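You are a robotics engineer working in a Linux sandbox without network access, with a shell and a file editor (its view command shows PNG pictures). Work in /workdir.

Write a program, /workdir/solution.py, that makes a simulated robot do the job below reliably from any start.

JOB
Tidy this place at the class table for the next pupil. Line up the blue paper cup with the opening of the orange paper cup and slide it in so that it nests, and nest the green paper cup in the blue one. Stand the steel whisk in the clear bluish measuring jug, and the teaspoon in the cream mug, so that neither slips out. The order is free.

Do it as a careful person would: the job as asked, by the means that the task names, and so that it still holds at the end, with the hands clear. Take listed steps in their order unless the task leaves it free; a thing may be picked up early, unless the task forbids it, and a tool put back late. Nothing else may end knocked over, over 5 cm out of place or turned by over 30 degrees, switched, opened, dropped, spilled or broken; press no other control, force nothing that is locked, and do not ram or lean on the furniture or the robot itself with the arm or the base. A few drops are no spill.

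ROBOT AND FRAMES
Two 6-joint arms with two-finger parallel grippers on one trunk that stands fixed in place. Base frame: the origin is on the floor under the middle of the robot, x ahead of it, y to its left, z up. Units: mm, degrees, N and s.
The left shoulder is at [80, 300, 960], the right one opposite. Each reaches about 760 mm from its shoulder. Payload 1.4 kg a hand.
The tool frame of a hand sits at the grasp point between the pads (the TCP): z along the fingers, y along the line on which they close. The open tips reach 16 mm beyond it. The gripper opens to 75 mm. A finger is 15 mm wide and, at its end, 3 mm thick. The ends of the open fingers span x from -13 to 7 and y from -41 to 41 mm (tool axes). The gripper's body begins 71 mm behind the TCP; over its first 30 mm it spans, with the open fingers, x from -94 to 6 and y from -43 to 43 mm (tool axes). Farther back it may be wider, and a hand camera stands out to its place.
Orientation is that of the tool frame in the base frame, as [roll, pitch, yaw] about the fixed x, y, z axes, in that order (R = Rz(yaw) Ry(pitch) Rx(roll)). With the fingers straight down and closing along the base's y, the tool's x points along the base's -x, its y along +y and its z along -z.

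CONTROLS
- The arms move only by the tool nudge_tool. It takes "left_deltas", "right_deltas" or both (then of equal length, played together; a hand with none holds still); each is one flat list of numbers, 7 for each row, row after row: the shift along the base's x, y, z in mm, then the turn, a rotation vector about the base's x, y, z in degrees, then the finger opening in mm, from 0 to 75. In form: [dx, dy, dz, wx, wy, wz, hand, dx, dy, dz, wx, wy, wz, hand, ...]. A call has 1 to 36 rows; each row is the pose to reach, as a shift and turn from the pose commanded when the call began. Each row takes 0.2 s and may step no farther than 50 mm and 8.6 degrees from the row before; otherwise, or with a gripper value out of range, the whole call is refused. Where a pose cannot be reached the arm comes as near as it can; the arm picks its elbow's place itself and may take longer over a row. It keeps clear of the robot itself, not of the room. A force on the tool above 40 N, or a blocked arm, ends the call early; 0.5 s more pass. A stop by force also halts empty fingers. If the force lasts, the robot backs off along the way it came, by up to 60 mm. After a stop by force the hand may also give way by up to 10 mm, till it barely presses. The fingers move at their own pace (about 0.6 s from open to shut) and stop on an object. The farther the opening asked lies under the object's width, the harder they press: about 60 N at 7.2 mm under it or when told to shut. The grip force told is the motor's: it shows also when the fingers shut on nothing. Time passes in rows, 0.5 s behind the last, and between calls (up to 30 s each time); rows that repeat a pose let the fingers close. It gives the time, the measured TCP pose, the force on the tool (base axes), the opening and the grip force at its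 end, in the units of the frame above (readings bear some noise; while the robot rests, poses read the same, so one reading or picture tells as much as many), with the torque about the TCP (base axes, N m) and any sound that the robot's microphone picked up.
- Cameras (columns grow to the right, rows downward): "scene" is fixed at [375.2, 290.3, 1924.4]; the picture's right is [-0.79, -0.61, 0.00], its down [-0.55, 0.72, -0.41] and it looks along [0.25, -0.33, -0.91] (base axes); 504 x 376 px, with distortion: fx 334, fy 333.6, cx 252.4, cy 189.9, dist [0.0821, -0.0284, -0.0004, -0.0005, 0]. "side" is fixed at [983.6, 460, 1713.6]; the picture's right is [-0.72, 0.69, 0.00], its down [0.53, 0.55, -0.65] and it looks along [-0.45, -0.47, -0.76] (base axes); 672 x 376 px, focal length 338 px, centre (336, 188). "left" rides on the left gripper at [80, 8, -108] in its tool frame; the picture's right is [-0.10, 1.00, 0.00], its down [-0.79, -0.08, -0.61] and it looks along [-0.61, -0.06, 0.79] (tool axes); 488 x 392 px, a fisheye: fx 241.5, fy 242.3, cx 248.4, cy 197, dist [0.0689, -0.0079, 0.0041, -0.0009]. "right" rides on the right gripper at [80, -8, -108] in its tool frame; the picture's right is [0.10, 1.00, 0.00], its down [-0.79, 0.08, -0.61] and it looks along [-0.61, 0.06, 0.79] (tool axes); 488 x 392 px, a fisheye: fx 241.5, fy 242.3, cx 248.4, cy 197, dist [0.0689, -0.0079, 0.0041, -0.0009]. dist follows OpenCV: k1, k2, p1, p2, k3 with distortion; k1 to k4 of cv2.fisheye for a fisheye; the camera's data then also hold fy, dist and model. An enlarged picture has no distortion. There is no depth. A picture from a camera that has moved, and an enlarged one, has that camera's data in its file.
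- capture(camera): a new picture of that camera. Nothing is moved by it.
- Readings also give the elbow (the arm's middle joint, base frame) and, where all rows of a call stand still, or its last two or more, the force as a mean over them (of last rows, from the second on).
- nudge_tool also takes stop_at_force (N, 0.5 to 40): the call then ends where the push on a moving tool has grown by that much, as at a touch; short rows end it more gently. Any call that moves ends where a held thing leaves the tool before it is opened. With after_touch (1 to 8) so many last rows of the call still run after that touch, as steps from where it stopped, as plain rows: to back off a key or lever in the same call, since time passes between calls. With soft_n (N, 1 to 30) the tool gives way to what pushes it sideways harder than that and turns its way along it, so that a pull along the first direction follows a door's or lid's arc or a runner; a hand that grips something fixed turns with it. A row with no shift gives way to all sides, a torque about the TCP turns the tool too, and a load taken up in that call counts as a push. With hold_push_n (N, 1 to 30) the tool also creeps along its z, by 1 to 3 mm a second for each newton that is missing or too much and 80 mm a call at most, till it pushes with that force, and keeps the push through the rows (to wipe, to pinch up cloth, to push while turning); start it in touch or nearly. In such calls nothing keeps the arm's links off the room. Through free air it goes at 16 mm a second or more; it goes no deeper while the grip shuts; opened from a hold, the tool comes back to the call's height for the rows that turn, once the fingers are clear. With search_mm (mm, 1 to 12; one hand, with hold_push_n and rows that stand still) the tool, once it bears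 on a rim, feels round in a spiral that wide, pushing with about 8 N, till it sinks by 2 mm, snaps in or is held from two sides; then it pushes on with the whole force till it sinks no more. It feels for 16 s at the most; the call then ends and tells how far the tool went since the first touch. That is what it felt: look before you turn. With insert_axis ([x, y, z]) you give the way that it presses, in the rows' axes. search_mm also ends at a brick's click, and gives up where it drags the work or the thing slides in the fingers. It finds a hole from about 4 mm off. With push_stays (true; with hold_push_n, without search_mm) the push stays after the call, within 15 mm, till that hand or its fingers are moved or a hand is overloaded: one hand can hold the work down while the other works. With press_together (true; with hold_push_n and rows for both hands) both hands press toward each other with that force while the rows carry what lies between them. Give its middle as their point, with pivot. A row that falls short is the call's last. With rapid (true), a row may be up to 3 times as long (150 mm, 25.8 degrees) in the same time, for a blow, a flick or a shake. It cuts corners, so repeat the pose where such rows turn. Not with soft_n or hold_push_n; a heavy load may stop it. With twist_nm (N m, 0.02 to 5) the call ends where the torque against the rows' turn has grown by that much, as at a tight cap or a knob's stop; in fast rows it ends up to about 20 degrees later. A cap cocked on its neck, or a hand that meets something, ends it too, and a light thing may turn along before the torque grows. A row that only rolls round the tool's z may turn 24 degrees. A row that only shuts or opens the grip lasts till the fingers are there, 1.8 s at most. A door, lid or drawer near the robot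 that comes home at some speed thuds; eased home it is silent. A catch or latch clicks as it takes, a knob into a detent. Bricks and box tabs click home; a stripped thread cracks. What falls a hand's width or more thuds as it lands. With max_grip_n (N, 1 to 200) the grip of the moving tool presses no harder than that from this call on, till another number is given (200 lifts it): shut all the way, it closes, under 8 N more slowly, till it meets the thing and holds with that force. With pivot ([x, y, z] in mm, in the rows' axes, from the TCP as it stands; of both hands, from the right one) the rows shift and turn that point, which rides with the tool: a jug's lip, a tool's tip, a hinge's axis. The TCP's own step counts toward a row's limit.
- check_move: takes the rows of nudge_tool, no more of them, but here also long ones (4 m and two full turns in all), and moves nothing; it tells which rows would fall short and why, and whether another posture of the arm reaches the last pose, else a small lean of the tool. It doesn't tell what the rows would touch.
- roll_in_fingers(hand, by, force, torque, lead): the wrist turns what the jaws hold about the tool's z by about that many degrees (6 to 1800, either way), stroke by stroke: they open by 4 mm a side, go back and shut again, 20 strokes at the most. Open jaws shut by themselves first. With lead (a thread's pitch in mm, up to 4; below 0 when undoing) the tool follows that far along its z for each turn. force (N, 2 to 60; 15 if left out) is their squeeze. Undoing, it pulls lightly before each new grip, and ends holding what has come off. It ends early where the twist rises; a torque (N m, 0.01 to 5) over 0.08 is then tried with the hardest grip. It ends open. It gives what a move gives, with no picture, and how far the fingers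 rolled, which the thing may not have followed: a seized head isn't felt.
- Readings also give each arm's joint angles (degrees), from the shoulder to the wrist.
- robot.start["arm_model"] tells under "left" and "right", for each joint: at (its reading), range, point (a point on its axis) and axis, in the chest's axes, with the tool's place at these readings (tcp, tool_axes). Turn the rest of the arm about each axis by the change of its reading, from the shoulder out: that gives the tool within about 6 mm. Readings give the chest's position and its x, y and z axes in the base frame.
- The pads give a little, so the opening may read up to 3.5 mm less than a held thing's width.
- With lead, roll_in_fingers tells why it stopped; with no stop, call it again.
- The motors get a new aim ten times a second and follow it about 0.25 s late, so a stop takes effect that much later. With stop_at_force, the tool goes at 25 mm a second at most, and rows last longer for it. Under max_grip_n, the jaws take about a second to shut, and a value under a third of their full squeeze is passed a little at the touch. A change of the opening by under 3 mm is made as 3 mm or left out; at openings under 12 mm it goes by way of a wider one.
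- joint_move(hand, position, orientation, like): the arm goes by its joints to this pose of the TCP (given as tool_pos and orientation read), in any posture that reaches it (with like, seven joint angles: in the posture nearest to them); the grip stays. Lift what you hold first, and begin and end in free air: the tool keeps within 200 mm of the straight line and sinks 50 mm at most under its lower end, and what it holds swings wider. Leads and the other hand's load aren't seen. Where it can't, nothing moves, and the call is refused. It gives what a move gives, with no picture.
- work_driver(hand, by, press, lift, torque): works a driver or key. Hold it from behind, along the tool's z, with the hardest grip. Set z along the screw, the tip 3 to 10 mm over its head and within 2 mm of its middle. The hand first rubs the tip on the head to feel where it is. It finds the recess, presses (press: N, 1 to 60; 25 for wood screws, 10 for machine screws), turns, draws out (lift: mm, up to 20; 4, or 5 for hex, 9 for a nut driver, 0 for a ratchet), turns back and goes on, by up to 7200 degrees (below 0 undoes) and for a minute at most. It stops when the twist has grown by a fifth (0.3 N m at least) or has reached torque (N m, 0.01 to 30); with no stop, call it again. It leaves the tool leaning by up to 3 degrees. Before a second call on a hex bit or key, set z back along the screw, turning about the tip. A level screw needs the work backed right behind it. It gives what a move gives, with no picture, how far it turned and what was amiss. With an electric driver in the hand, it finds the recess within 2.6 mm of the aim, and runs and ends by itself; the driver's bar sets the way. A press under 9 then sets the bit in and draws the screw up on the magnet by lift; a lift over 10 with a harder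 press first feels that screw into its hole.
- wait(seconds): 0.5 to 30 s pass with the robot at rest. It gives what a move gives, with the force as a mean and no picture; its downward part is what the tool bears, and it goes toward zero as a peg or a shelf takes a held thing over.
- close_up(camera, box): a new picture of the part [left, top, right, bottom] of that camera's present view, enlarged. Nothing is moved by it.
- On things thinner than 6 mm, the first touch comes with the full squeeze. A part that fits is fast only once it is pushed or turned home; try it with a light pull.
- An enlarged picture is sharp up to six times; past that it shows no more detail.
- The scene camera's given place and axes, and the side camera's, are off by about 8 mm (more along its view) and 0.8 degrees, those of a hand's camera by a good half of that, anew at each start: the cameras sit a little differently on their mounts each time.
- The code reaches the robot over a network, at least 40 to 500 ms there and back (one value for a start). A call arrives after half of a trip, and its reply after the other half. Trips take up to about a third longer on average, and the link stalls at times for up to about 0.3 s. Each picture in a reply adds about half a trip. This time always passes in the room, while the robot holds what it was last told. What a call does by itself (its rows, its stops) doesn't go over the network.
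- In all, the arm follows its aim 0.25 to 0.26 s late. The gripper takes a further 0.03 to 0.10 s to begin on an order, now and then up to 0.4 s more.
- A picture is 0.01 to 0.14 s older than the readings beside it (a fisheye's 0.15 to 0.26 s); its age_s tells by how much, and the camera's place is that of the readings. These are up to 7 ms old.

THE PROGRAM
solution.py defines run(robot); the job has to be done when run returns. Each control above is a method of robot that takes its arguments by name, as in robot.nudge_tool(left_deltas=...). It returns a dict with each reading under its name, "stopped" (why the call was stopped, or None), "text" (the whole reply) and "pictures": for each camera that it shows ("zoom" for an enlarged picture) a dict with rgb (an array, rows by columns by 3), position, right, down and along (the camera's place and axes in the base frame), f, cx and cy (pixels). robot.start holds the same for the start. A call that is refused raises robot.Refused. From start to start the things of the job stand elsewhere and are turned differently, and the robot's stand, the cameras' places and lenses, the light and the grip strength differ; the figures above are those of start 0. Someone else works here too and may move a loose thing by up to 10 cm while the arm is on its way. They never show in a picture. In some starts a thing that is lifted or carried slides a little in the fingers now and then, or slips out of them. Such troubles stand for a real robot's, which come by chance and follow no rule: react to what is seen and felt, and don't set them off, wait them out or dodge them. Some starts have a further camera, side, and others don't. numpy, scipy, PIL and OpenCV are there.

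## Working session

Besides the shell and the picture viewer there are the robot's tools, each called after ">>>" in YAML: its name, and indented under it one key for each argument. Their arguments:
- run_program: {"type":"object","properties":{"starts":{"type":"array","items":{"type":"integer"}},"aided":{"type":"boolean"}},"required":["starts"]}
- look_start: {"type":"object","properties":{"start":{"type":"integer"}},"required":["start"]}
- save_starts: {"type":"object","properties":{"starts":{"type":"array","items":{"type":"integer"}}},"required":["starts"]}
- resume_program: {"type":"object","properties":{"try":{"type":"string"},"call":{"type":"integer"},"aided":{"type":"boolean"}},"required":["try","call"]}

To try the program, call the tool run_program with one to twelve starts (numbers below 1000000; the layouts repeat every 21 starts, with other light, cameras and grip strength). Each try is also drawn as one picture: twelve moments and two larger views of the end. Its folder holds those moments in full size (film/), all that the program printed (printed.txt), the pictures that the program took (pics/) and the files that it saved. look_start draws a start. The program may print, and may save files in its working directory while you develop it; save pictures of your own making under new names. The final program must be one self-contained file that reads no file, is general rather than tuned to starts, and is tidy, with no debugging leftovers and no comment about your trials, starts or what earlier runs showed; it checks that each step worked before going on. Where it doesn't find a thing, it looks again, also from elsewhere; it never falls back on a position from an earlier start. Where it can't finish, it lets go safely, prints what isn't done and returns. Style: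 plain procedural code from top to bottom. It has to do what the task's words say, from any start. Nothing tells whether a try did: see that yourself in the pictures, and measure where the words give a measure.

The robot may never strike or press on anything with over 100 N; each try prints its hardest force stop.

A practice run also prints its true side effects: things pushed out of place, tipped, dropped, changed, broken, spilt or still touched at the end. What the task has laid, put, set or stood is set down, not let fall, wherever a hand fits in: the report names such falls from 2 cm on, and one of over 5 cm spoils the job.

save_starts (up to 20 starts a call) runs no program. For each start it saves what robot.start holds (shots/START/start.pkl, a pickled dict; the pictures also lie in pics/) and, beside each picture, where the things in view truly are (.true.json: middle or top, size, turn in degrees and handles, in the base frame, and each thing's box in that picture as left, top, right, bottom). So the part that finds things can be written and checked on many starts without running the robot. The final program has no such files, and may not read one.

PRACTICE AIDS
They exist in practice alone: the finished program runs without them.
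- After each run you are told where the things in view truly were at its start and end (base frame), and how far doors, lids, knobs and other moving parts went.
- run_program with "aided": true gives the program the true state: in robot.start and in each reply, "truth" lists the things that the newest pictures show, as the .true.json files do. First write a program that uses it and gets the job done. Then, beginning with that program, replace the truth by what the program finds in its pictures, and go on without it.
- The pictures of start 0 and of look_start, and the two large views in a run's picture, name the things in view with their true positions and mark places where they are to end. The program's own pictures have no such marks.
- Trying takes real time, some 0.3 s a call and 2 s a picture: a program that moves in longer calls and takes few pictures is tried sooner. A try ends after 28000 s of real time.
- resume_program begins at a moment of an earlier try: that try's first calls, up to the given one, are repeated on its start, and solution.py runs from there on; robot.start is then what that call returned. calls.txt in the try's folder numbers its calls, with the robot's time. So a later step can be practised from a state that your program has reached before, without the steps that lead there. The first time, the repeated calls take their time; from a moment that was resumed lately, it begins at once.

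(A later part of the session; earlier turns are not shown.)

```bash
cd /workdir; cat src/40_find.py
```

```text
# ---------------------------------------------------------------- finding things

# Each thing as (height, radius) along its own z, from the end that is lowest when it stands.
PROFILES = {
    "cup": np.array([[0, 27.8], [100.5, 41.1]]),
    "mug": np.array([[0, 39.0], [95, 39.0]]),
    "jug": np.array([[0, 50.0], [145, 60.0]]),
    "whisk": np.array([[0, 1], [3, 9], [10, 16], [22, 23], [43, 26], [65, 24], [100, 16], [140, 7],
                       [161, 4], [162, 7.5], [169, 9.5], [274, 9.5], [275, 3], [287, 3.0]]),
    "teaspoon": np.array([[0, 1], [2, 5.5], [8, 10.5], [16, 13.3], [23, 14], [30, 13.3], [38, 10.5], [44, 5.5],
                          [47, 2], [80, 2.7], [125, 4.3], [137, 4.2], [140, 1.5]])}
# Utensils: telling stretches of the outline (from, to, points).
PARTS = {"whisk": [(1, 24, 8), (35, 150, 14), (172, 272, 16)], "teaspoon": [(1, 13, 7), (32, 45, 7), (52, 137, 16)]}
# The height of both ends of a thing that lies on the table.
LYING = {"whisk": (29.0, 9.0), "teaspoon": (12.0, 2.5), "cup": (27.6, 40.8)}
# How far the teaspoon arches out of its straight line, as (height, bulge toward its upper face).
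ARCH = np.array([[0, -3], [25, -0.5], [45, 2], [52, 4], [60, 4], [80, 2], [100, -0.5], [120, -2], [140, -0.5]])
# Vessels: radii of the rim's edges, height of the inner floor, and how far the handle stands out.
RIMS = {"cup": (41.0,), "mug": (35.5, 39.0), "jug": (60.0,)}
BANDS = {"cup": (0, 20.4, 80.3), "mug": (0,), "jug": (0,)}
# The things that hide what lies behind them, and from which height on.
OPAQUE = {"cup": 0, "mug": 0, "whisk": 162}
FLOOR = {"cup": 34.0, "mug": 10.0, "jug": 7.0}
HANDLE = {"mug": 77.0, "jug": 108.0}
CUPS = ("blue cup", "orange cup", "green cup")
# Shares of red, green and blue in the three cups' colours, in cream and in grey.
COLOURS = np.array([[0.16, 0.35, 0.49], [0.6, 0.26, 0.14], [0.34, 0.48, 0.18], [0.4, 0.34, 0.26], [0.33, 0.32, 0.35]])


def make_thing(kind, position, axes):
    return SimpleNamespace(kind=kind, profile=PROFILES[kind], length=PROFILES[kind][-1, 0],
                           position=np.array(position, float), axes=axes, handle=0.0,
                           seen=False, inside=None, bound_for=None, misses=0, empty=None)


def make_post(position, radius, height):
    return SimpleNamespace(kind="post", profile=np.array([[0, radius], [height, radius]]), length=height,
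                           position=position, axes=np.eye(3))


def lying(kind, x, y, azimuth):
    """A thing lying on the table with its middle at x, y and its upper end toward the azimuth."""
    length, (low, high) = PROFILES[kind][-1, 0], LYING[kind]
    axes = aim(azimuth, np.degrees(np.arcsin((low - high) / length)))
    return make_thing(kind, [x, y, TABLE + (low + high) / 2] - axes[:, 2] * length / 2, axes)


def along(thing, height):
    return thing.position + thing.axes[:, 2] * height


def middle_of(thing):
    return along(thing, thing.length / 2)


def apart(a, b):
    return np.hypot(*(a - b)[:2])


def radius_at(thing, height):
    return np.interp(height, *thing.profile.T)


def ring(radius, height, angles):
    return np.stack(np.broadcast_arrays(radius * np.cos(angles), radius * np.sin(angles), height), -1)


def outline(thing, eye):
    """Points of the edges that show from the eye, their directions, and the part each belongs to."""
    eye = (eye - thing.position) @ thing.axes
    facing, away = np.arctan2(eye[1], eye[0]), max(np.hypot(eye[0], eye[1]), 1)
    curves = []
    for (low, high, count), side in product(PARTS.get(thing.kind, [(6, thing.length - 8, 14)]), (-1, 1)):
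        height = np.linspace(low, high, count)
        radius = radius_at(thing, height)
        graze = (radius + np.gradient(radius, height) * (eye[2] - height)) / away
        if thing.kind == "teaspoon":
            curves.append(ring(radius, height, side * np.pi / 2))
        elif np.abs(graze).mean() < 0.75:
            curves.append(ring(radius, height, facing + side * np.arccos(np.clip(graze, -0.9, 0.9))))
    if thing.kind == "whisk":
        curves += [ring(radius_at(thing, end), end, facing + np.linspace(-0.9, 0.9, 6)) for end in (162, 274)]
    elif thing.kind == "teaspoon":
        curves.append(ring(np.linspace(-2.5, 2.5, 6), thing.length - 0.5, np.pi / 2))
        curves = [curve - np.outer(np.interp(curve[:, 2], *ARCH.T), [1, 0, 0]) for curve in curves]
    else:
        curves += [ring(rim, thing.length, facing + quarter * np.pi / 2 + np.linspace(-0.72, 0.72, 12))
                   for rim, quarter in product(RIMS[thing.kind], range(4) if eye[2] > thing.length + 15 else [0])]
        if abs(graze[0]) < 0.6:
            curves += [ring(radius_at(thing, height), height, facing + np.linspace(-1.1, 1.1, 12))
                       for height in BANDS[thing.kind]]
    directions = np.concatenate([np.gradient(curve, axis=0) for curve in curves])
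    directions /= np.linalg.norm(directions, axis=1, keepdims=True)
    parts = np.concatenate([np.full(len(curve), i) for i, curve in enumerate(curves)])
    return np.concatenate(curves) @ thing.axes.T + thing.position, directions @ thing.axes.T, parts


def edge_field(rgb):
    """Edges as vectors of twice their direction's angle, about 1 long where an edge stands out."""
    down, right = np.gradient(blur(np.log(rgb.astype(np.float32) + 25), 0.9), axis=(0, 1))
    energy = (down * down + right * right).sum(-1)
    field = np.dstack([(down * down - right * right).sum(-1), -2 * (down * right).sum(-1)])
    return field / np.sqrt((energy + 1e-4) * (blur(energy, 4) + 2e-4))[..., None]


def doubled(steps):
    """Unit vectors of twice the angle of these steps in a picture."""
    u, v = steps[..., 0], steps[..., 1]
    return np.stack([u * u - v * v, 2 * u * v], -1) / (u * u + v * v + 1e-12)[..., None]


def edge_support(camera, field, points, directions):
    """How well the picture bears out edges at these points (a 2-d array)."""
    values, inside = sample(camera, points, field)
    steps = project(camera, points[:1] + directions) - project(camera, points[:1])
    return np.minimum((values * doubled(steps)).sum(-1), 1.5) * inside


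def in_sight(thing, camera, points):
    """Which of the thing's points are hidden neither by the robot nor by another thing."""
    lines = camera["position"] - points
    distance = np.linalg.norm(lines, axis=1, keepdims=True)
    lines, offsets = (lines / distance)[:, None], camera["robot"][:, :3] - points[:, None]
    ahead = np.clip((offsets * lines).sum(-1), 0, distance - 60)
    clear = (np.linalg.norm(offsets - ahead[..., None] * lines, axis=-1) > camera["robot"][:, 3] + 1).all(1)
    path = points[:, None] + lines * np.minimum(np.arange(0, 300, 4), distance)[..., None]
    for other in camera["things"].values():
        if other is not thing and other.seen and other.kind in OPAQUE:
            x, y, z = np.moveaxis((path - other.position) @ other.axes, -1, 0)
            within, level = np.hypot(x, y) < radius_at(other, z), (z > OPAQUE[other.kind]) & (z < other.length)
            clear &= ~((within[:, 1:] != within[:, :-1]) & level[:, 1:]).any(1)
    return clear


def visible_outline(thing, camera):
    points, directions, parts = outline(thing, camera["position"])
    shown = in_sight(thing, camera, points) & sample(camera, points[None], camera["edges"])[1][0]
    return points[shown], directions[shown], parts[shown]


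def supports(thing, cameras):
    """How well the pictures bear out each visible part of the thing's outline: about 1 if it is there."""
    found = []
    for camera in cameras:
        points, directions, parts = visible_outline(thing, camera)
        if len(points):
            across = np.cross(directions, points - camera["position"])
            across /= np.linalg.norm(across, axis=1, keepdims=True)
            near = points + across * np.array([0, -1.5, -0.75, 0.75, 1.5])[:, None, None]
            values = edge_support(camera, camera["edges"], near, directions).max(0)
            found += [values[parts == i].mean() for i in np.unique(parts) if (parts == i).sum() >= 5]
    return np.array(found)


def likeness(thing, cameras):
    """The geometric mean of the supports of the thing's visible parts; 0 if too few are visible."""
    values = supports(thing, cameras)
    return np.exp(np.log(np.maximum(values, 0.12)).mean()) if len(values) >= 2 else 0.0


def errors(turns=(), shifts=(), drifts=(), held=False):
    """Likely errors, one a row: the turn and shift of a thing, and the drift of the hand, which a held thing shares."""
    still = np.zeros(3)
    return np.array([np.r_[v, still, still] for v in turns] + [np.r_[still, v, still] for v in shifts]
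                    + [np.r_[still, v * held, v] for v in drifts])


def set_eye(camera, position):
    """Correct the place of a hand's camera, and that of the hand with it."""
    if "arm" in camera:
        camera["arm"].drift = camera["arm"].drift + position - camera["position"]
        camera["position"] = position


def fit(thing, cameras, pivot, freedom):
    """Move the thing, and the hand if the first camera is on one, by these errors till the pictures agree.

    Gives the score that was reached: about the number of outline points that lie on edges.
    """
    chance = np.random.default_rng(0)
    mean, cover = np.zeros(len(freedom)), np.eye(len(freedom))
    position, axes, eye = thing.position, thing.axes, cameras[0]["position"]
    for sigma in (4, 3, 2.5, 2, 1.5, 1, 1, 0.6, 0.6, 0.4):
        draws = np.vstack([mean, chance.multivariate_normal(mean, cover, 100 * len(mean) + 200)])
        turns, shifts, drifts = np.split(((draws - mean) @ freedom)[:, None], 3, axis=-1)
        scores = -3 * (draws ** 2).sum(1)
        for camera in cameras:
            points, directions, _ = visible_outline(thing, camera)
            if len(points):
                levers = points - pivot - mean @ freedom[:, 3:6]
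                moved = points + shifts + np.cross(np.radians(turns), levers) - drifts * ("arm" in camera)
                scores += edge_support(camera, blur(camera["edges"], sigma), moved, directions).sum(1) * max(sigma, 1)
        best = draws[np.argsort(-scores)[:len(draws) // 16]]
        mean, cover = best.mean(0), np.cov(best.T) * 1.5 + np.eye(len(mean)) * 2e-4
        rotation, shift, drift = np.split(mean @ freedom, 3)
        thing.position, thing.axes = pivot + shift + turn(rotation) @ (position - pivot), turn(rotation) @ axes
        set_eye(cameras[0], eye + drift)
    return scores.max()


def fit_on_table(thing, cameras, spread=3.0):
    turns = [UP * (spread + 1)] if thing.axes[2, 2] < 0.5 else ()
    drifts = np.eye(3) * (1.8 if thing.kind in PARTS else 2.5) if "arm" in cameras[0] else ()
    fit(thing, cameras, middle_of(thing), errors(turns, np.eye(3)[:2] * spread, drifts))


def slipped_poses(thing, camera, pinch, y):
    """For each swing of a held thing about the pinch, the slide between the pads that the picture bears out best."""
    across = unit(cross(y, thing.axes[:, 2]))
    slides = np.array([cross(across, y) * a + across * b
                       for a, b in product(range(-26, 7, 2), range(-24, 25, 3) if thing.kind == "cup" else (-2, 0, 2))])
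    start, edges, found = pose_of(thing), blur(camera["edges"], 2.5), []
    for swing in range(-36, 37, 6):
        thing.position, thing.axes = swung = compose((pinch, turn(y * swing)), raised(start, -pinch))
        points, directions, _ = visible_outline(thing, camera)
        if len(points):
            found.append(raised(swung, slides[edge_support(camera, edges, points + slides[:, None], directions).sum(1).argmax()]))
    thing.position, thing.axes = start
    return found


def fit_in_hand(thing, cameras, tool, play):
    """Fit a held thing that sits askew by about play; a slip is believed only where it shows clearly."""
    (x, y, z), pinch = tool[1].T, tool[0] + tool[1][:, 2] * 12
    freedom = errors([y * 4, x * play, z * play], [x * 2, y * play, z * play], np.eye(3) * 2, held=True)
    eye, fits = cameras[0]["position"], []
    for start in [pose_of(thing)] + slipped_poses(thing, cameras[0], pinch, y):
        thing.position, thing.axes = start
        set_eye(cameras[0], eye)
        score, alike = fit(thing, cameras, pinch, freedom), likeness(thing, cameras)
        if not fits or score > fits[0][0] + 20 and alike > max(fits[0][1] + 0.2, 0.9):
            fits.append((score, alike, pose_of(thing), cameras[0]["position"]))
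        if fits[0][1] > 1.1:
            break
    _, _, (thing.position, thing.axes), eye = max(fits, key=first_of)
    set_eye(cameras[0], eye)
    V['n'] = len(fits) #DBG

V = {} #DBG

def search(s, cameras, shapes, height, count):
    """Slide shapes that lie about the origin over a top view; gives the best (score, x, y, shape's number)."""
    step, border = 1.5, 104
    rgb, covered = mosaic(cameras, level_grid(AREA, height, step / 2))
    field = edge_field(rgb) * cv2.erode(covered.astype(np.uint8), disc(4))[..., None]
    strength = np.linalg.norm(field, axis=-1) + 1e-6
    ways = doubled(ring(1, 0, np.arange(16) * np.pi / 16)).astype(np.float32)
    layers = [blur((np.maximum(field @ way / strength, 0) ** 4 - 0.19) * strength * 1.25, 1.0) for way in ways]
    layers.append(cv2.morphologyEx((~mat_pixels(rgb)).astype(np.uint8), cv2.MORPH_OPEN, disc(2)))
    layers = [np.pad(cv2.dilate(layer, disc(1))[::2, ::2], border) for layer in layers]
    rows, columns = np.array(layers[0].shape) - 2 * border

    def mean_at(points, numbers):
        cells = np.round(points[:, :2] / step).astype(int) + border
        return sum(layers[n][r:r + rows, c:c + columns] for n, (r, c) in zip(numbers, cells)) / len(cells)

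    best, which = np.zeros((rows, columns), np.float32), np.zeros((rows, columns), int)
    for number, shape in enumerate(shapes):
        points, directions, parts = outline(shape, np.array([0, 0, 3000.0]))
        chosen = (doubled(directions[:, 1::-1]) @ ways.T).argmax(1)
        logs = [np.log(np.maximum(mean_at(points[parts == p], chosen[parts == p]), 0.1)) for p in np.unique(parts)]
        total = np.exp(np.mean(logs, 0))
        if shape.kind in PARTS:
            stations = np.linspace(170, 270, 12) if shape.kind == "whisk" else np.linspace(8, 132, 12)
            total *= mean_at(np.array([along(shape, h) for h in stations]), [-1] * 12)
        which[total > best] = number
        best = np.maximum(best, total)
    best *= s.table.top[(np.arange(rows) * step).astype(int)][:, (np.arange(columns) * step).astype(int)]
    found = []
    for _ in range(count):
        row, column = np.unravel_index(best.argmax(), best.shape)
        found.append((best[row, column], AREA[0] + row * step, AREA[2] + column * step, which[row, column]))
        cv2.circle(best, (int(column), int(row)), 20, 0, -1)
    return found


def candidates(s, cameras, kind, rise, count=6):
    """The likeliest places of a kind of thing on the table, best first, as (score, thing)."""
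    if kind in PARTS:
        turns = np.arange(0, 360, 2 if kind == "whisk" else 3)
        found = search(s, cameras, [lying(kind, 0, 0, a) for a in turns], TABLE + np.mean(LYING[kind]), count)
        return [(score, lying(kind, x, y, turns[i])) for score, x, y, i in found]
    shape = make_thing(kind, np.zeros(3), np.eye(3))
    found = search(s, cameras, [shape], TABLE + rise + shape.length, count)
    return [(score, make_thing(kind, [x, y, TABLE + rise], np.eye(3))) for score, x, y, _ in found]


def nearest_colours(rgb):
    rgb = rgb + 8.0
    return np.linalg.norm((rgb / rgb.sum(-1, keepdims=True))[..., None, :] - COLOURS, axis=-1).argmin(-1)


def colour_of(s, cup):
    return [s.things[name] is cup for name in CUPS].index(True)


def colour_lead(s, cup, place, cameras, low, high):
    """By what share the cup's own colour leads on the wall of a cup at this place, between two heights."""
    seen = [np.zeros((0, 3))]
    for camera in cameras:
        eye = (camera["position"] - place.position) @ place.axes
        height, angle = np.meshgrid(np.linspace(low, high, 8), np.arctan2(eye[1], eye[0]) + np.linspace(-0.6, 0.6, 8))
        wall = ring(radius_at(place, height), height, angle) @ place.axes.T + place.position
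        rgb, inside = sample(camera, wall, camera["rgb"])
        seen.append(rgb[inside & (rgb.max(-1) > 35)])
    colours = nearest_colours(np.concatenate(seen))
    votes = np.bincount(colours, minlength=len(COLOURS))[:4] / max(len(colours), 1)
    return votes[colour_of(s, cup)] - np.delete(votes, colour_of(s, cup)).max()


def fallen(s, cup, cameras):
    """The likeliest pose of a cup that lies on its side, at the largest patch of its colour."""
    step = 2
    rgb, covered = mosaic(cameras, level_grid(AREA, TABLE + np.mean(LYING["cup"]), step))
    own = (nearest_colours(rgb) == colour_of(s, cup)) * covered * (rgb.max(-1) > 35) * s.table.top[::step, ::step]
    column, row = cv2.minMaxLoc(blur(own.astype(np.float32), 12))[3]
    guesses = [lying("cup", AREA[0] + row * step, AREA[2] + column * step, azimuth) for azimuth in range(0, 360, 12)]
    for guess in guesses:
        fit_on_table(guess, cameras, 6)
    return max(guesses, key=lambda guess: likeness(guess, cameras))


def find_handle(thing, cameras):
    """The azimuth at which a handle hides the mat in most of the pictures."""
    reach = np.linspace(HANDLE[thing.kind] - 22, HANDLE[thing.kind] - 5, 6)
    heights = thing.length - np.array([14, 14, 16, 19, 24, 34])
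    angles = np.radians(np.arange(0, 360, 4))[:, None]
    points, open_mat = ring(reach, heights, angles) + thing.position, 0
    for camera in cameras:
        mat, inside = sample(camera, points, mat_pixels(camera["rgb"]).astype(np.float32))
        open_mat += (mat * inside).sum(1) * (1 if camera.get("model") == "fisheye" else 3)
    return 4.0 * (open_mat + np.roll(open_mat, 1) + np.roll(open_mat, -1)).argmin()


def find_clutter(s, cameras):
    """Posts that stand for the big things on the mats that are no part of the job."""
    step, height = 2, 75
    rgb, covered = mosaic(cameras, level_grid(AREA, TABLE + 50, step))
    mats = cv2.morphologyEx(mat_pixels(rgb) * s.table.top[::step, ::step], cv2.MORPH_OPEN, disc(5))
    within = cv2.fillConvexPoly(np.zeros_like(mats), cv2.convexHull(cv2.findNonZero(mats)), 1)
    blobs = cv2.morphologyEx(within * (covered & ~mat_pixels(rgb)), cv2.MORPH_OPEN, disc(24))
    circles = [cv2.minEnclosingCircle(edge) for edge in cv2.findContours(blobs, cv2.RETR_EXTERNAL, cv2.CHAIN_APPROX_NONE)[0]]
    posts = [make_post(np.array([AREA[0] + row * step, AREA[2] + column * step, TABLE]), radius * step + 5, height)
             for (column, row), radius in circles if radius * step < 120]
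    return [post for post in posts if all(apart(post.position, middle_of(thing)) > 80 for thing in s.things.values())]
```

```bash
cd /workdir; cat src/50_plan.py
```

```text
# ---------------------------------------------------------------- planning

# The hand behind the fingers as balls (x, y, z, radius) in tool axes: body, barrel, camera stalk.
HAND_BALLS = np.array(
    [[x, y, -86, 20] for x in (-78, -44, -10) for y in (-30, 0, 30)]
    + [[-44, 0, z, 38] for z in (-120, -145, -170, -195)] + [[-90, 0, -166, 40]]
    + [[x, 0, -124, 13] for x in range(0, 80, 15)] + [[85, 0, -122, 28]], float)
# One finger as balls (x, distance beyond the pad, z, radius); its back edge slopes at 45 degrees.
FINGER_BALLS = np.array([[x, r, z, r] for z, r in ((14, 2), (8, 2.5), (0, 3.5), (-9, 4.5), (-20, 6), (-34, 9), (-54, 13))
                         for x in np.linspace(7 - r, z - 22 + r, 6)])
TRUNK_FRONT = 150.0
# Where along a utensil it is gripped, and how far the fingertips then stay above the table.
GRIP_HEIGHT = {"whisk": 215.0, "teaspoon": 90.0}
TIP_GAP = {"whisk": 6.5, "teaspoon": 4.0}
OPENING = {"cup": 40.0, "whisk": 44.0, "teaspoon": 26.0}
# A cup in a flatter pinch than this swings in the fingers till the pinch is this steep.
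FLATTEST_PINCH = 27.0
# How far off the vessel's middle a utensil's head is set, and how it then leans: a little short of the rim.
SLANT = {"whisk": (20, 26), "teaspoon": (13, 24)}


def compose(a, b):
    return a[0] + a[1] @ b[0], a[1] @ b[1]


def inverse(pose):
    return -pose[1].T @ pose[0], pose[1].T


def pose_of(thing):
    return thing.position, thing.axes


def raised(pose, shift):
    return pose[0] + shift, pose[1]


def turn_onto(a, b):
    """The shortest turn that takes direction a to direction b."""
    return turn(unit(cross(a, b)) * angle_between(a, b))


def obstacles(s, *left_out):
    """The known things, with posts that stand for their handles."""
    found = [thing for thing in s.things.values() if not any(thing is other for other in left_out)]
    for thing in [thing for thing in found if thing.kind in HANDLE]:
        reach = (HANDLE[thing.kind] + thing.profile[-1, 1]) / 2
        found.append(make_post(thing.position + reach * heading(thing.handle), HANDLE[thing.kind] - reach, thing.length - 6))
    return found + s.clutter


def gaps(thing, balls):
    """How far the balls are from the thing; vessels are hollow."""
    local = (balls[:, :3] - thing.position) @ thing.axes
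    height = local[:, 2]
    aside = np.hypot(local[:, 0], local[:, 1]) - radius_at(thing, height)
    if thing.kind in RIMS:
        aside = np.abs(aside + 2) - 2
    beyond = np.maximum(-height, height - thing.length)
    return np.hypot(np.maximum(aside, 0), np.maximum(beyond, 0)) - balls[:, 3]


def thing_balls(thing):
    if thing.kind in RIMS:
        heights = np.repeat(np.linspace(0, thing.length, 5), 10)
        return np.c_[ring(radius_at(thing, heights), heights, np.arange(50) * np.pi / 5), np.zeros(50)]
    heights = np.linspace(radius_at(thing, 20), thing.length - 3, 24)
    return np.c_[np.zeros((24, 2)), heights, radius_at(thing, heights)]


def placed(balls, pose):
    return np.c_[balls[:, :3] @ pose[1].T + pose[0], balls[:, 3]]


def robot_balls(arm, q, opening):
    """The arm from the elbow on, and apart from it the fingers."""
    (_, elbow, wrist, _, position), axes = chain(arm, q)
    links = np.c_[np.linspace(elbow, wrist, 6), np.full(6, 50)]
    finger = FINGER_BALLS + [0, opening / 2, 0, 0]
    return (np.vstack([links, placed(HAND_BALLS, (position, axes))]),
            placed(np.vstack([finger, finger * [1, -1, 1, 1]]), (position, axes)))


def least_gap(things, balls, table=True):
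    over = (balls[:, 2] - balls[:, 3]).min() - TABLE if table else np.inf
    return min([over] + [gaps(thing, balls).min() for thing in things])


def clearance(arm, q, things):
    """The least gap of the arm and its load from the table and the things, and of the load from the trunk."""
    balls = np.vstack(robot_balls(arm, q, arm.grip))
    if not arm.held:
        return least_gap(things, balls)
    load = placed(thing_balls(arm.held.thing), compose(pose_at(arm, q), arm.held.pose))
    return min(least_gap(things, np.vstack([balls, load])), (load[:, 0] - load[:, 3]).min() - TRUNK_FRONT)


def postures_for(arm, poses):
    """The postures for these poses and a penalty for nearing joint limits, or None."""
    postures, room = [], np.inf
    for pose in poses:
        postures.append(joints_for(arm, pose))
        room = min(room, joint_room(arm, postures[-1]))
        if room < 3:
            return None, None
    return postures, max(12 - room, 0) / 5


def crowding(gap):
    return max(15 - gap, 0) / 5 if gap > 0 else np.inf


def rim_grasps(cup):
    """Pinches of the rim at the cup's side, as (cost, poses: to look, near, to grasp)."""
    for azimuth, pitch, side in product(range(0, 360, 10), (12, 16, 20, 25, 30, 38, 46, 55), (-1, 1)):
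        lean, slope = turn(heading(azimuth) * -6 * side), np.radians(pitch)
        axes = lean @ aim(azimuth, pitch)
        depth = max(21 * np.sin(2 * slope), 13)
        ahead = depth / np.tan(2 * slope)
        corner = UP * cup.length + heading(azimuth + 90 * side) * 36 + lean @ (heading(azimuth) * ahead - UP * depth)
        grasp = corner - axes @ [7, 0, 16], axes
        poses = [raised(grasp, UP * 55 - heading(azimuth) * 45), raised(grasp, UP * 28), grasp]
        yield abs(pitch - 38) / 12, [compose(pose_of(cup), pose) for pose in poses]


def handle_grasps(thing):
    """Grips across a lying utensil's handle with the fingertips just over the table, as (cost, poses) like rim_grasps."""
    toward_head, fine = azimuth_of(-thing.axes[:, 2]), thing.kind == "teaspoon"
    for tilt, roll, flip in product(range(-40, 41, 8), (0, 5, -5) if fine else (0, 10, -10), (0, 180)):
        axes = turn(heading(toward_head) * roll) @ aim(toward_head + 180, 90 + tilt, flip)
        target = along(thing, GRIP_HEIGHT[thing.kind])
        tips = np.array([[x, y * OPENING[thing.kind] / 2, 16] for x in (-6, 6) for y in (-1.1, 1.1)]) @ axes.T
        grasp = target - axes[:, 2] * (target[2] + tips[:, 2].min() - TABLE - TIP_GAP[thing.kind]) / axes[2, 2], axes
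        yield abs(tilt) / 24 + bool(roll), [raised(grasp, -axes[:, 2] * back) for back in (75, 28, 0)]


def grasp_plan(arm, thing, poses, others):
    """The postures to look, come near, grasp and lift, with a cost for tight spots; or None."""
    postures, strain = postures_for(arm, poses + [raised(poses[-1], UP * 28)])
    if not postures:
        return None
    body, fingers = (np.vstack(balls) for balls in zip(*[robot_balls(arm, q, OPENING[thing.kind]) for q in postures]))
    gap = min(least_gap(others + [thing], body), least_gap(others, fingers, table=thing.kind == "cup"))
    return SimpleNamespace(cost=strain + crowding(gap), arm=arm, poses=poses, postures=postures) if gap > 0 else None


def grasps(s, thing, others):
    """The plans of all grasps of a thing that an arm can make, best first."""
    found = []
    for (cost, poses), arm in product(rim_grasps(thing) if thing.kind == "cup" else handle_grasps(thing), s.arms.values()):
        plan = grasp_plan(arm, thing, poses, others)
        if plan:
            plan.cost += cost
            found.append(plan)
    return sorted(found, key=lambda plan: plan.cost)


def leaning(toward, lean):
    return turn(heading(toward + 90) * lean)


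def entries(arm, thing, vessel):
    """Ways into a vessel, as (cost, the thing's poses from above it to where it is let go), best first."""
    floor, above = along(vessel, FLOOR[vessel.kind]), along(vessel, vessel.length + 18)
    if thing.kind == "cup":
        back = azimuth_of(arm.base - vessel.position)
        ways = [(lean / 3 + extra / 6,
                 [(place, leaning(back, lean + extra * share)) for place, share in zip(
                     np.linspace(above + UP * (lean + extra) / 2, floor + UP * (11 + 1.6 * lean) - heading(back) * lean / 3, 4),
                     (1, 0.7, 0.2, 0))])
                for lean, extra in product((0, 4, 9, 15), (0, 6, 12, 18))]
        return sorted(ways, key=first_of)
    (aside, rest), care = SLANT[thing.kind], 0.1 if thing.kind == "whisk" else 0.02
    slants = [(rest * share, aside * share) for share in (1, 2 / 3, 1 / 3)] + [(rest * 2 / 3, 0), (rest / 3, -aside / 2), (0, -aside)]
    ways = [((rest - lean) * care + (height - 4) / 12,
             [(place, leaning(toward, lean)) for place in np.linspace(above, floor + UP * height - heading(toward) * back, 4)])
            for (lean, back), toward, height in product(slants, range(0, 360, 45), (4, 13))]
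    return sorted(ways, key=first_of)


def placing(s, arm, held, vessel, near=None):
    """The best way of this arm to bring a held thing into a vessel, as (cost, postures), or None."""
    thing, best, limit = held.thing, None, np.inf
    everything, outside = obstacles(s, thing), obstacles(s, thing, *stack(s, vessel))
    for (cost, way), spin in product(entries(arm, thing, vessel), range(0, 360, 10)):
        if cost >= limit:
            break
        poses = [(place, axes @ turn(UP * spin)) for place, axes in way]
        postures, strain = postures_for(arm, [compose(pose, inverse(held.pose)) for pose in poses])
        if postures and cost + strain < limit:
            body, fingers = (np.vstack(balls) for balls in zip(*[robot_balls(arm, q, 24) for q in postures]))
            load = np.vstack([placed(thing_balls(thing), pose) for pose in poses])
            gap = min(least_gap(everything, body), least_gap(outside, np.vstack([fingers, load]), table=False) + 5,
                      np.inf if thing.kind == "cup" else least_gap([vessel], fingers) * 1.5)
            cost += strain + crowding(gap) + abs(postures[-1][4] - 90) / 100
            cost += 0 if near is None else np.abs(postures[0] - near).max() / 60
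            if cost < limit:
                limit, best = cost, (cost, postures)
    return best


def stack(s, thing):
    """The things that are nested with this one, from the outermost to the innermost."""
    while thing.inside:
        thing = thing.inside
    group = []
    while thing:
        group.append(thing)
        thing = next((other for other in s.things.values() if other.inside is thing), None)
    return group


def holding(thing, tool):
    return SimpleNamespace(thing=thing, pose=compose(inverse(tool), pose_of(thing)))


def choose_grasp(s, thing, vessel, lies_as, known, limit=9.0):
    """The grasp that serves best to bring a thing that lies as given into a vessel, or None."""
    best = None
    for plan in grasps(s, lies_as, obstacles(s, thing)):
        if plan.cost >= limit:
            break
        position, axes = plan.poses[-1]
        swing = max(FLATTEST_PINCH + 90 - angle_between(axes[:, 2], lies_as.axes[:, 2]), 0) * (thing.kind == "cup")
        held = SimpleNamespace(thing=thing, pose=holding(lies_as, (position, axes @ turn([0, swing, 0]))).pose)
        key = (plan.arm.hand, *np.round(held.pose[1][:, 2] * 12))
        if key not in known:
            known[key] = (placing(s, plan.arm, held, vessel) or [np.inf])[0]
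        if plan.cost + known[key] < limit:
            best = plan
            limit = best.cost = plan.cost + known[key]
    return best


def resting_places(s, thing):
    """The thing as it could be put down on a free spot near the robot, as (effort, thing), easiest first."""
    others, middle, found = obstacles(s, thing), middle_of(thing), []
    for ahead, y, spin in product((30, 90, 150), range(-300, 301, 60), range(0, 360, 30)):
        x = s.table.front + ahead
        there = lying(thing.kind, x, y, spin) if thing.kind in PARTS else make_thing("cup", [x, y, TABLE], turn(UP * spin))
        balls = placed(thing_balls(there), pose_of(there))
        if least_gap(others, balls, table=False) > 25 and balls[:, 0].min() > s.table.front - 30:
            effort = np.hypot(x - middle[0], y - middle[1]) / 300 + np.linalg.norm(turn_of(there.axes @ thing.axes.T)) / 300
            found.append((effort, there))
    return sorted(found, key=first_of)


def choose_shift(s, thing, vessel, known, limit):
    """A grasp, and a plan to put the thing down elsewhere, after which it can be grasped better; or None."""
    others, best = obstacles(s, thing), None
    firsts = grasps(s, thing, others)
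    for effort, there in resting_places(s, thing):
        least = min([cost for cost in known.values() if cost < np.inf], default=0)
        change, legs = compose(pose_of(there), inverse(pose_of(thing))), []
        for first in firsts:
            if legs and first.cost >= min(legs)[0] or effort + first.cost + least >= limit:
                break
            second = grasp_plan(first.arm, there, [compose(change, pose) for pose in first.poses], others)
            if second:
                legs.append((first.cost + second.cost, len(legs), first, second))
        if legs:
            cost, _, first, second = min(legs)
            after = choose_grasp(s, thing, vessel, there, known, min(limit - effort - cost, 9))
            if after:
                best, limit = (first, second), effort + cost + after.cost - 0.3
    return best


def passable(arm, a, b, things, margin):
    """Whether the way between two postures is clear; the margin may shrink toward a tight end."""
    ends = [(pose_at(arm, q)[0], clearance(arm, q, things) - 2) for q in (a, b)]
    for q in np.linspace(a, b, 2 + int(np.abs(b - a).max() / 1.5))[1:-1]:
        position = pose_at(arm, q)[0]
        if clearance(arm, q, things) < min([margin] + [gap + 0.2 * np.linalg.norm(position - end) for end, gap in ends]):
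            return False
    return True


def lifted(arm, q, things, margin):
    """Postures above and behind this one to which the way is clear."""
    position, axes = pose_at(arm, q)
    out = unit((position - arm.base) * [1, 1, 0])
    found = [q]
    for rise, back in product((40, 90, 150, 220, 300), (0, 60, 140)):
        tipped = (joints_for(arm, (position + UP * rise - out * back, turn(cross(out, UP) * tip) @ axes)) for tip in range(0, 80, 6))
        higher = next((other for other in tipped if joint_room(arm, other) > 5), None)
        if higher is not None and clearance(arm, higher, things) > margin and passable(arm, q, higher, things, margin):
            found.append(higher)
    return found


def route(arm, start, goal, things):
    """Postures that lead from start to goal past the things, or None."""
    for margin in (35, 18, 6):
        if passable(arm, start, goal, things, margin):
            return [goal]
        pairs = product(lifted(arm, start, things, margin), lifted(arm, goal, things, margin))
        for a, b in sorted(pairs, key=lambda pair: np.linalg.norm(np.diff([start, *pair, goal], axis=0), axis=1).sum()):
            if passable(arm, a, b, things, margin):
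                return [a] * (a is not start) + [b] * (b is not goal) + [goal]
    return None
```

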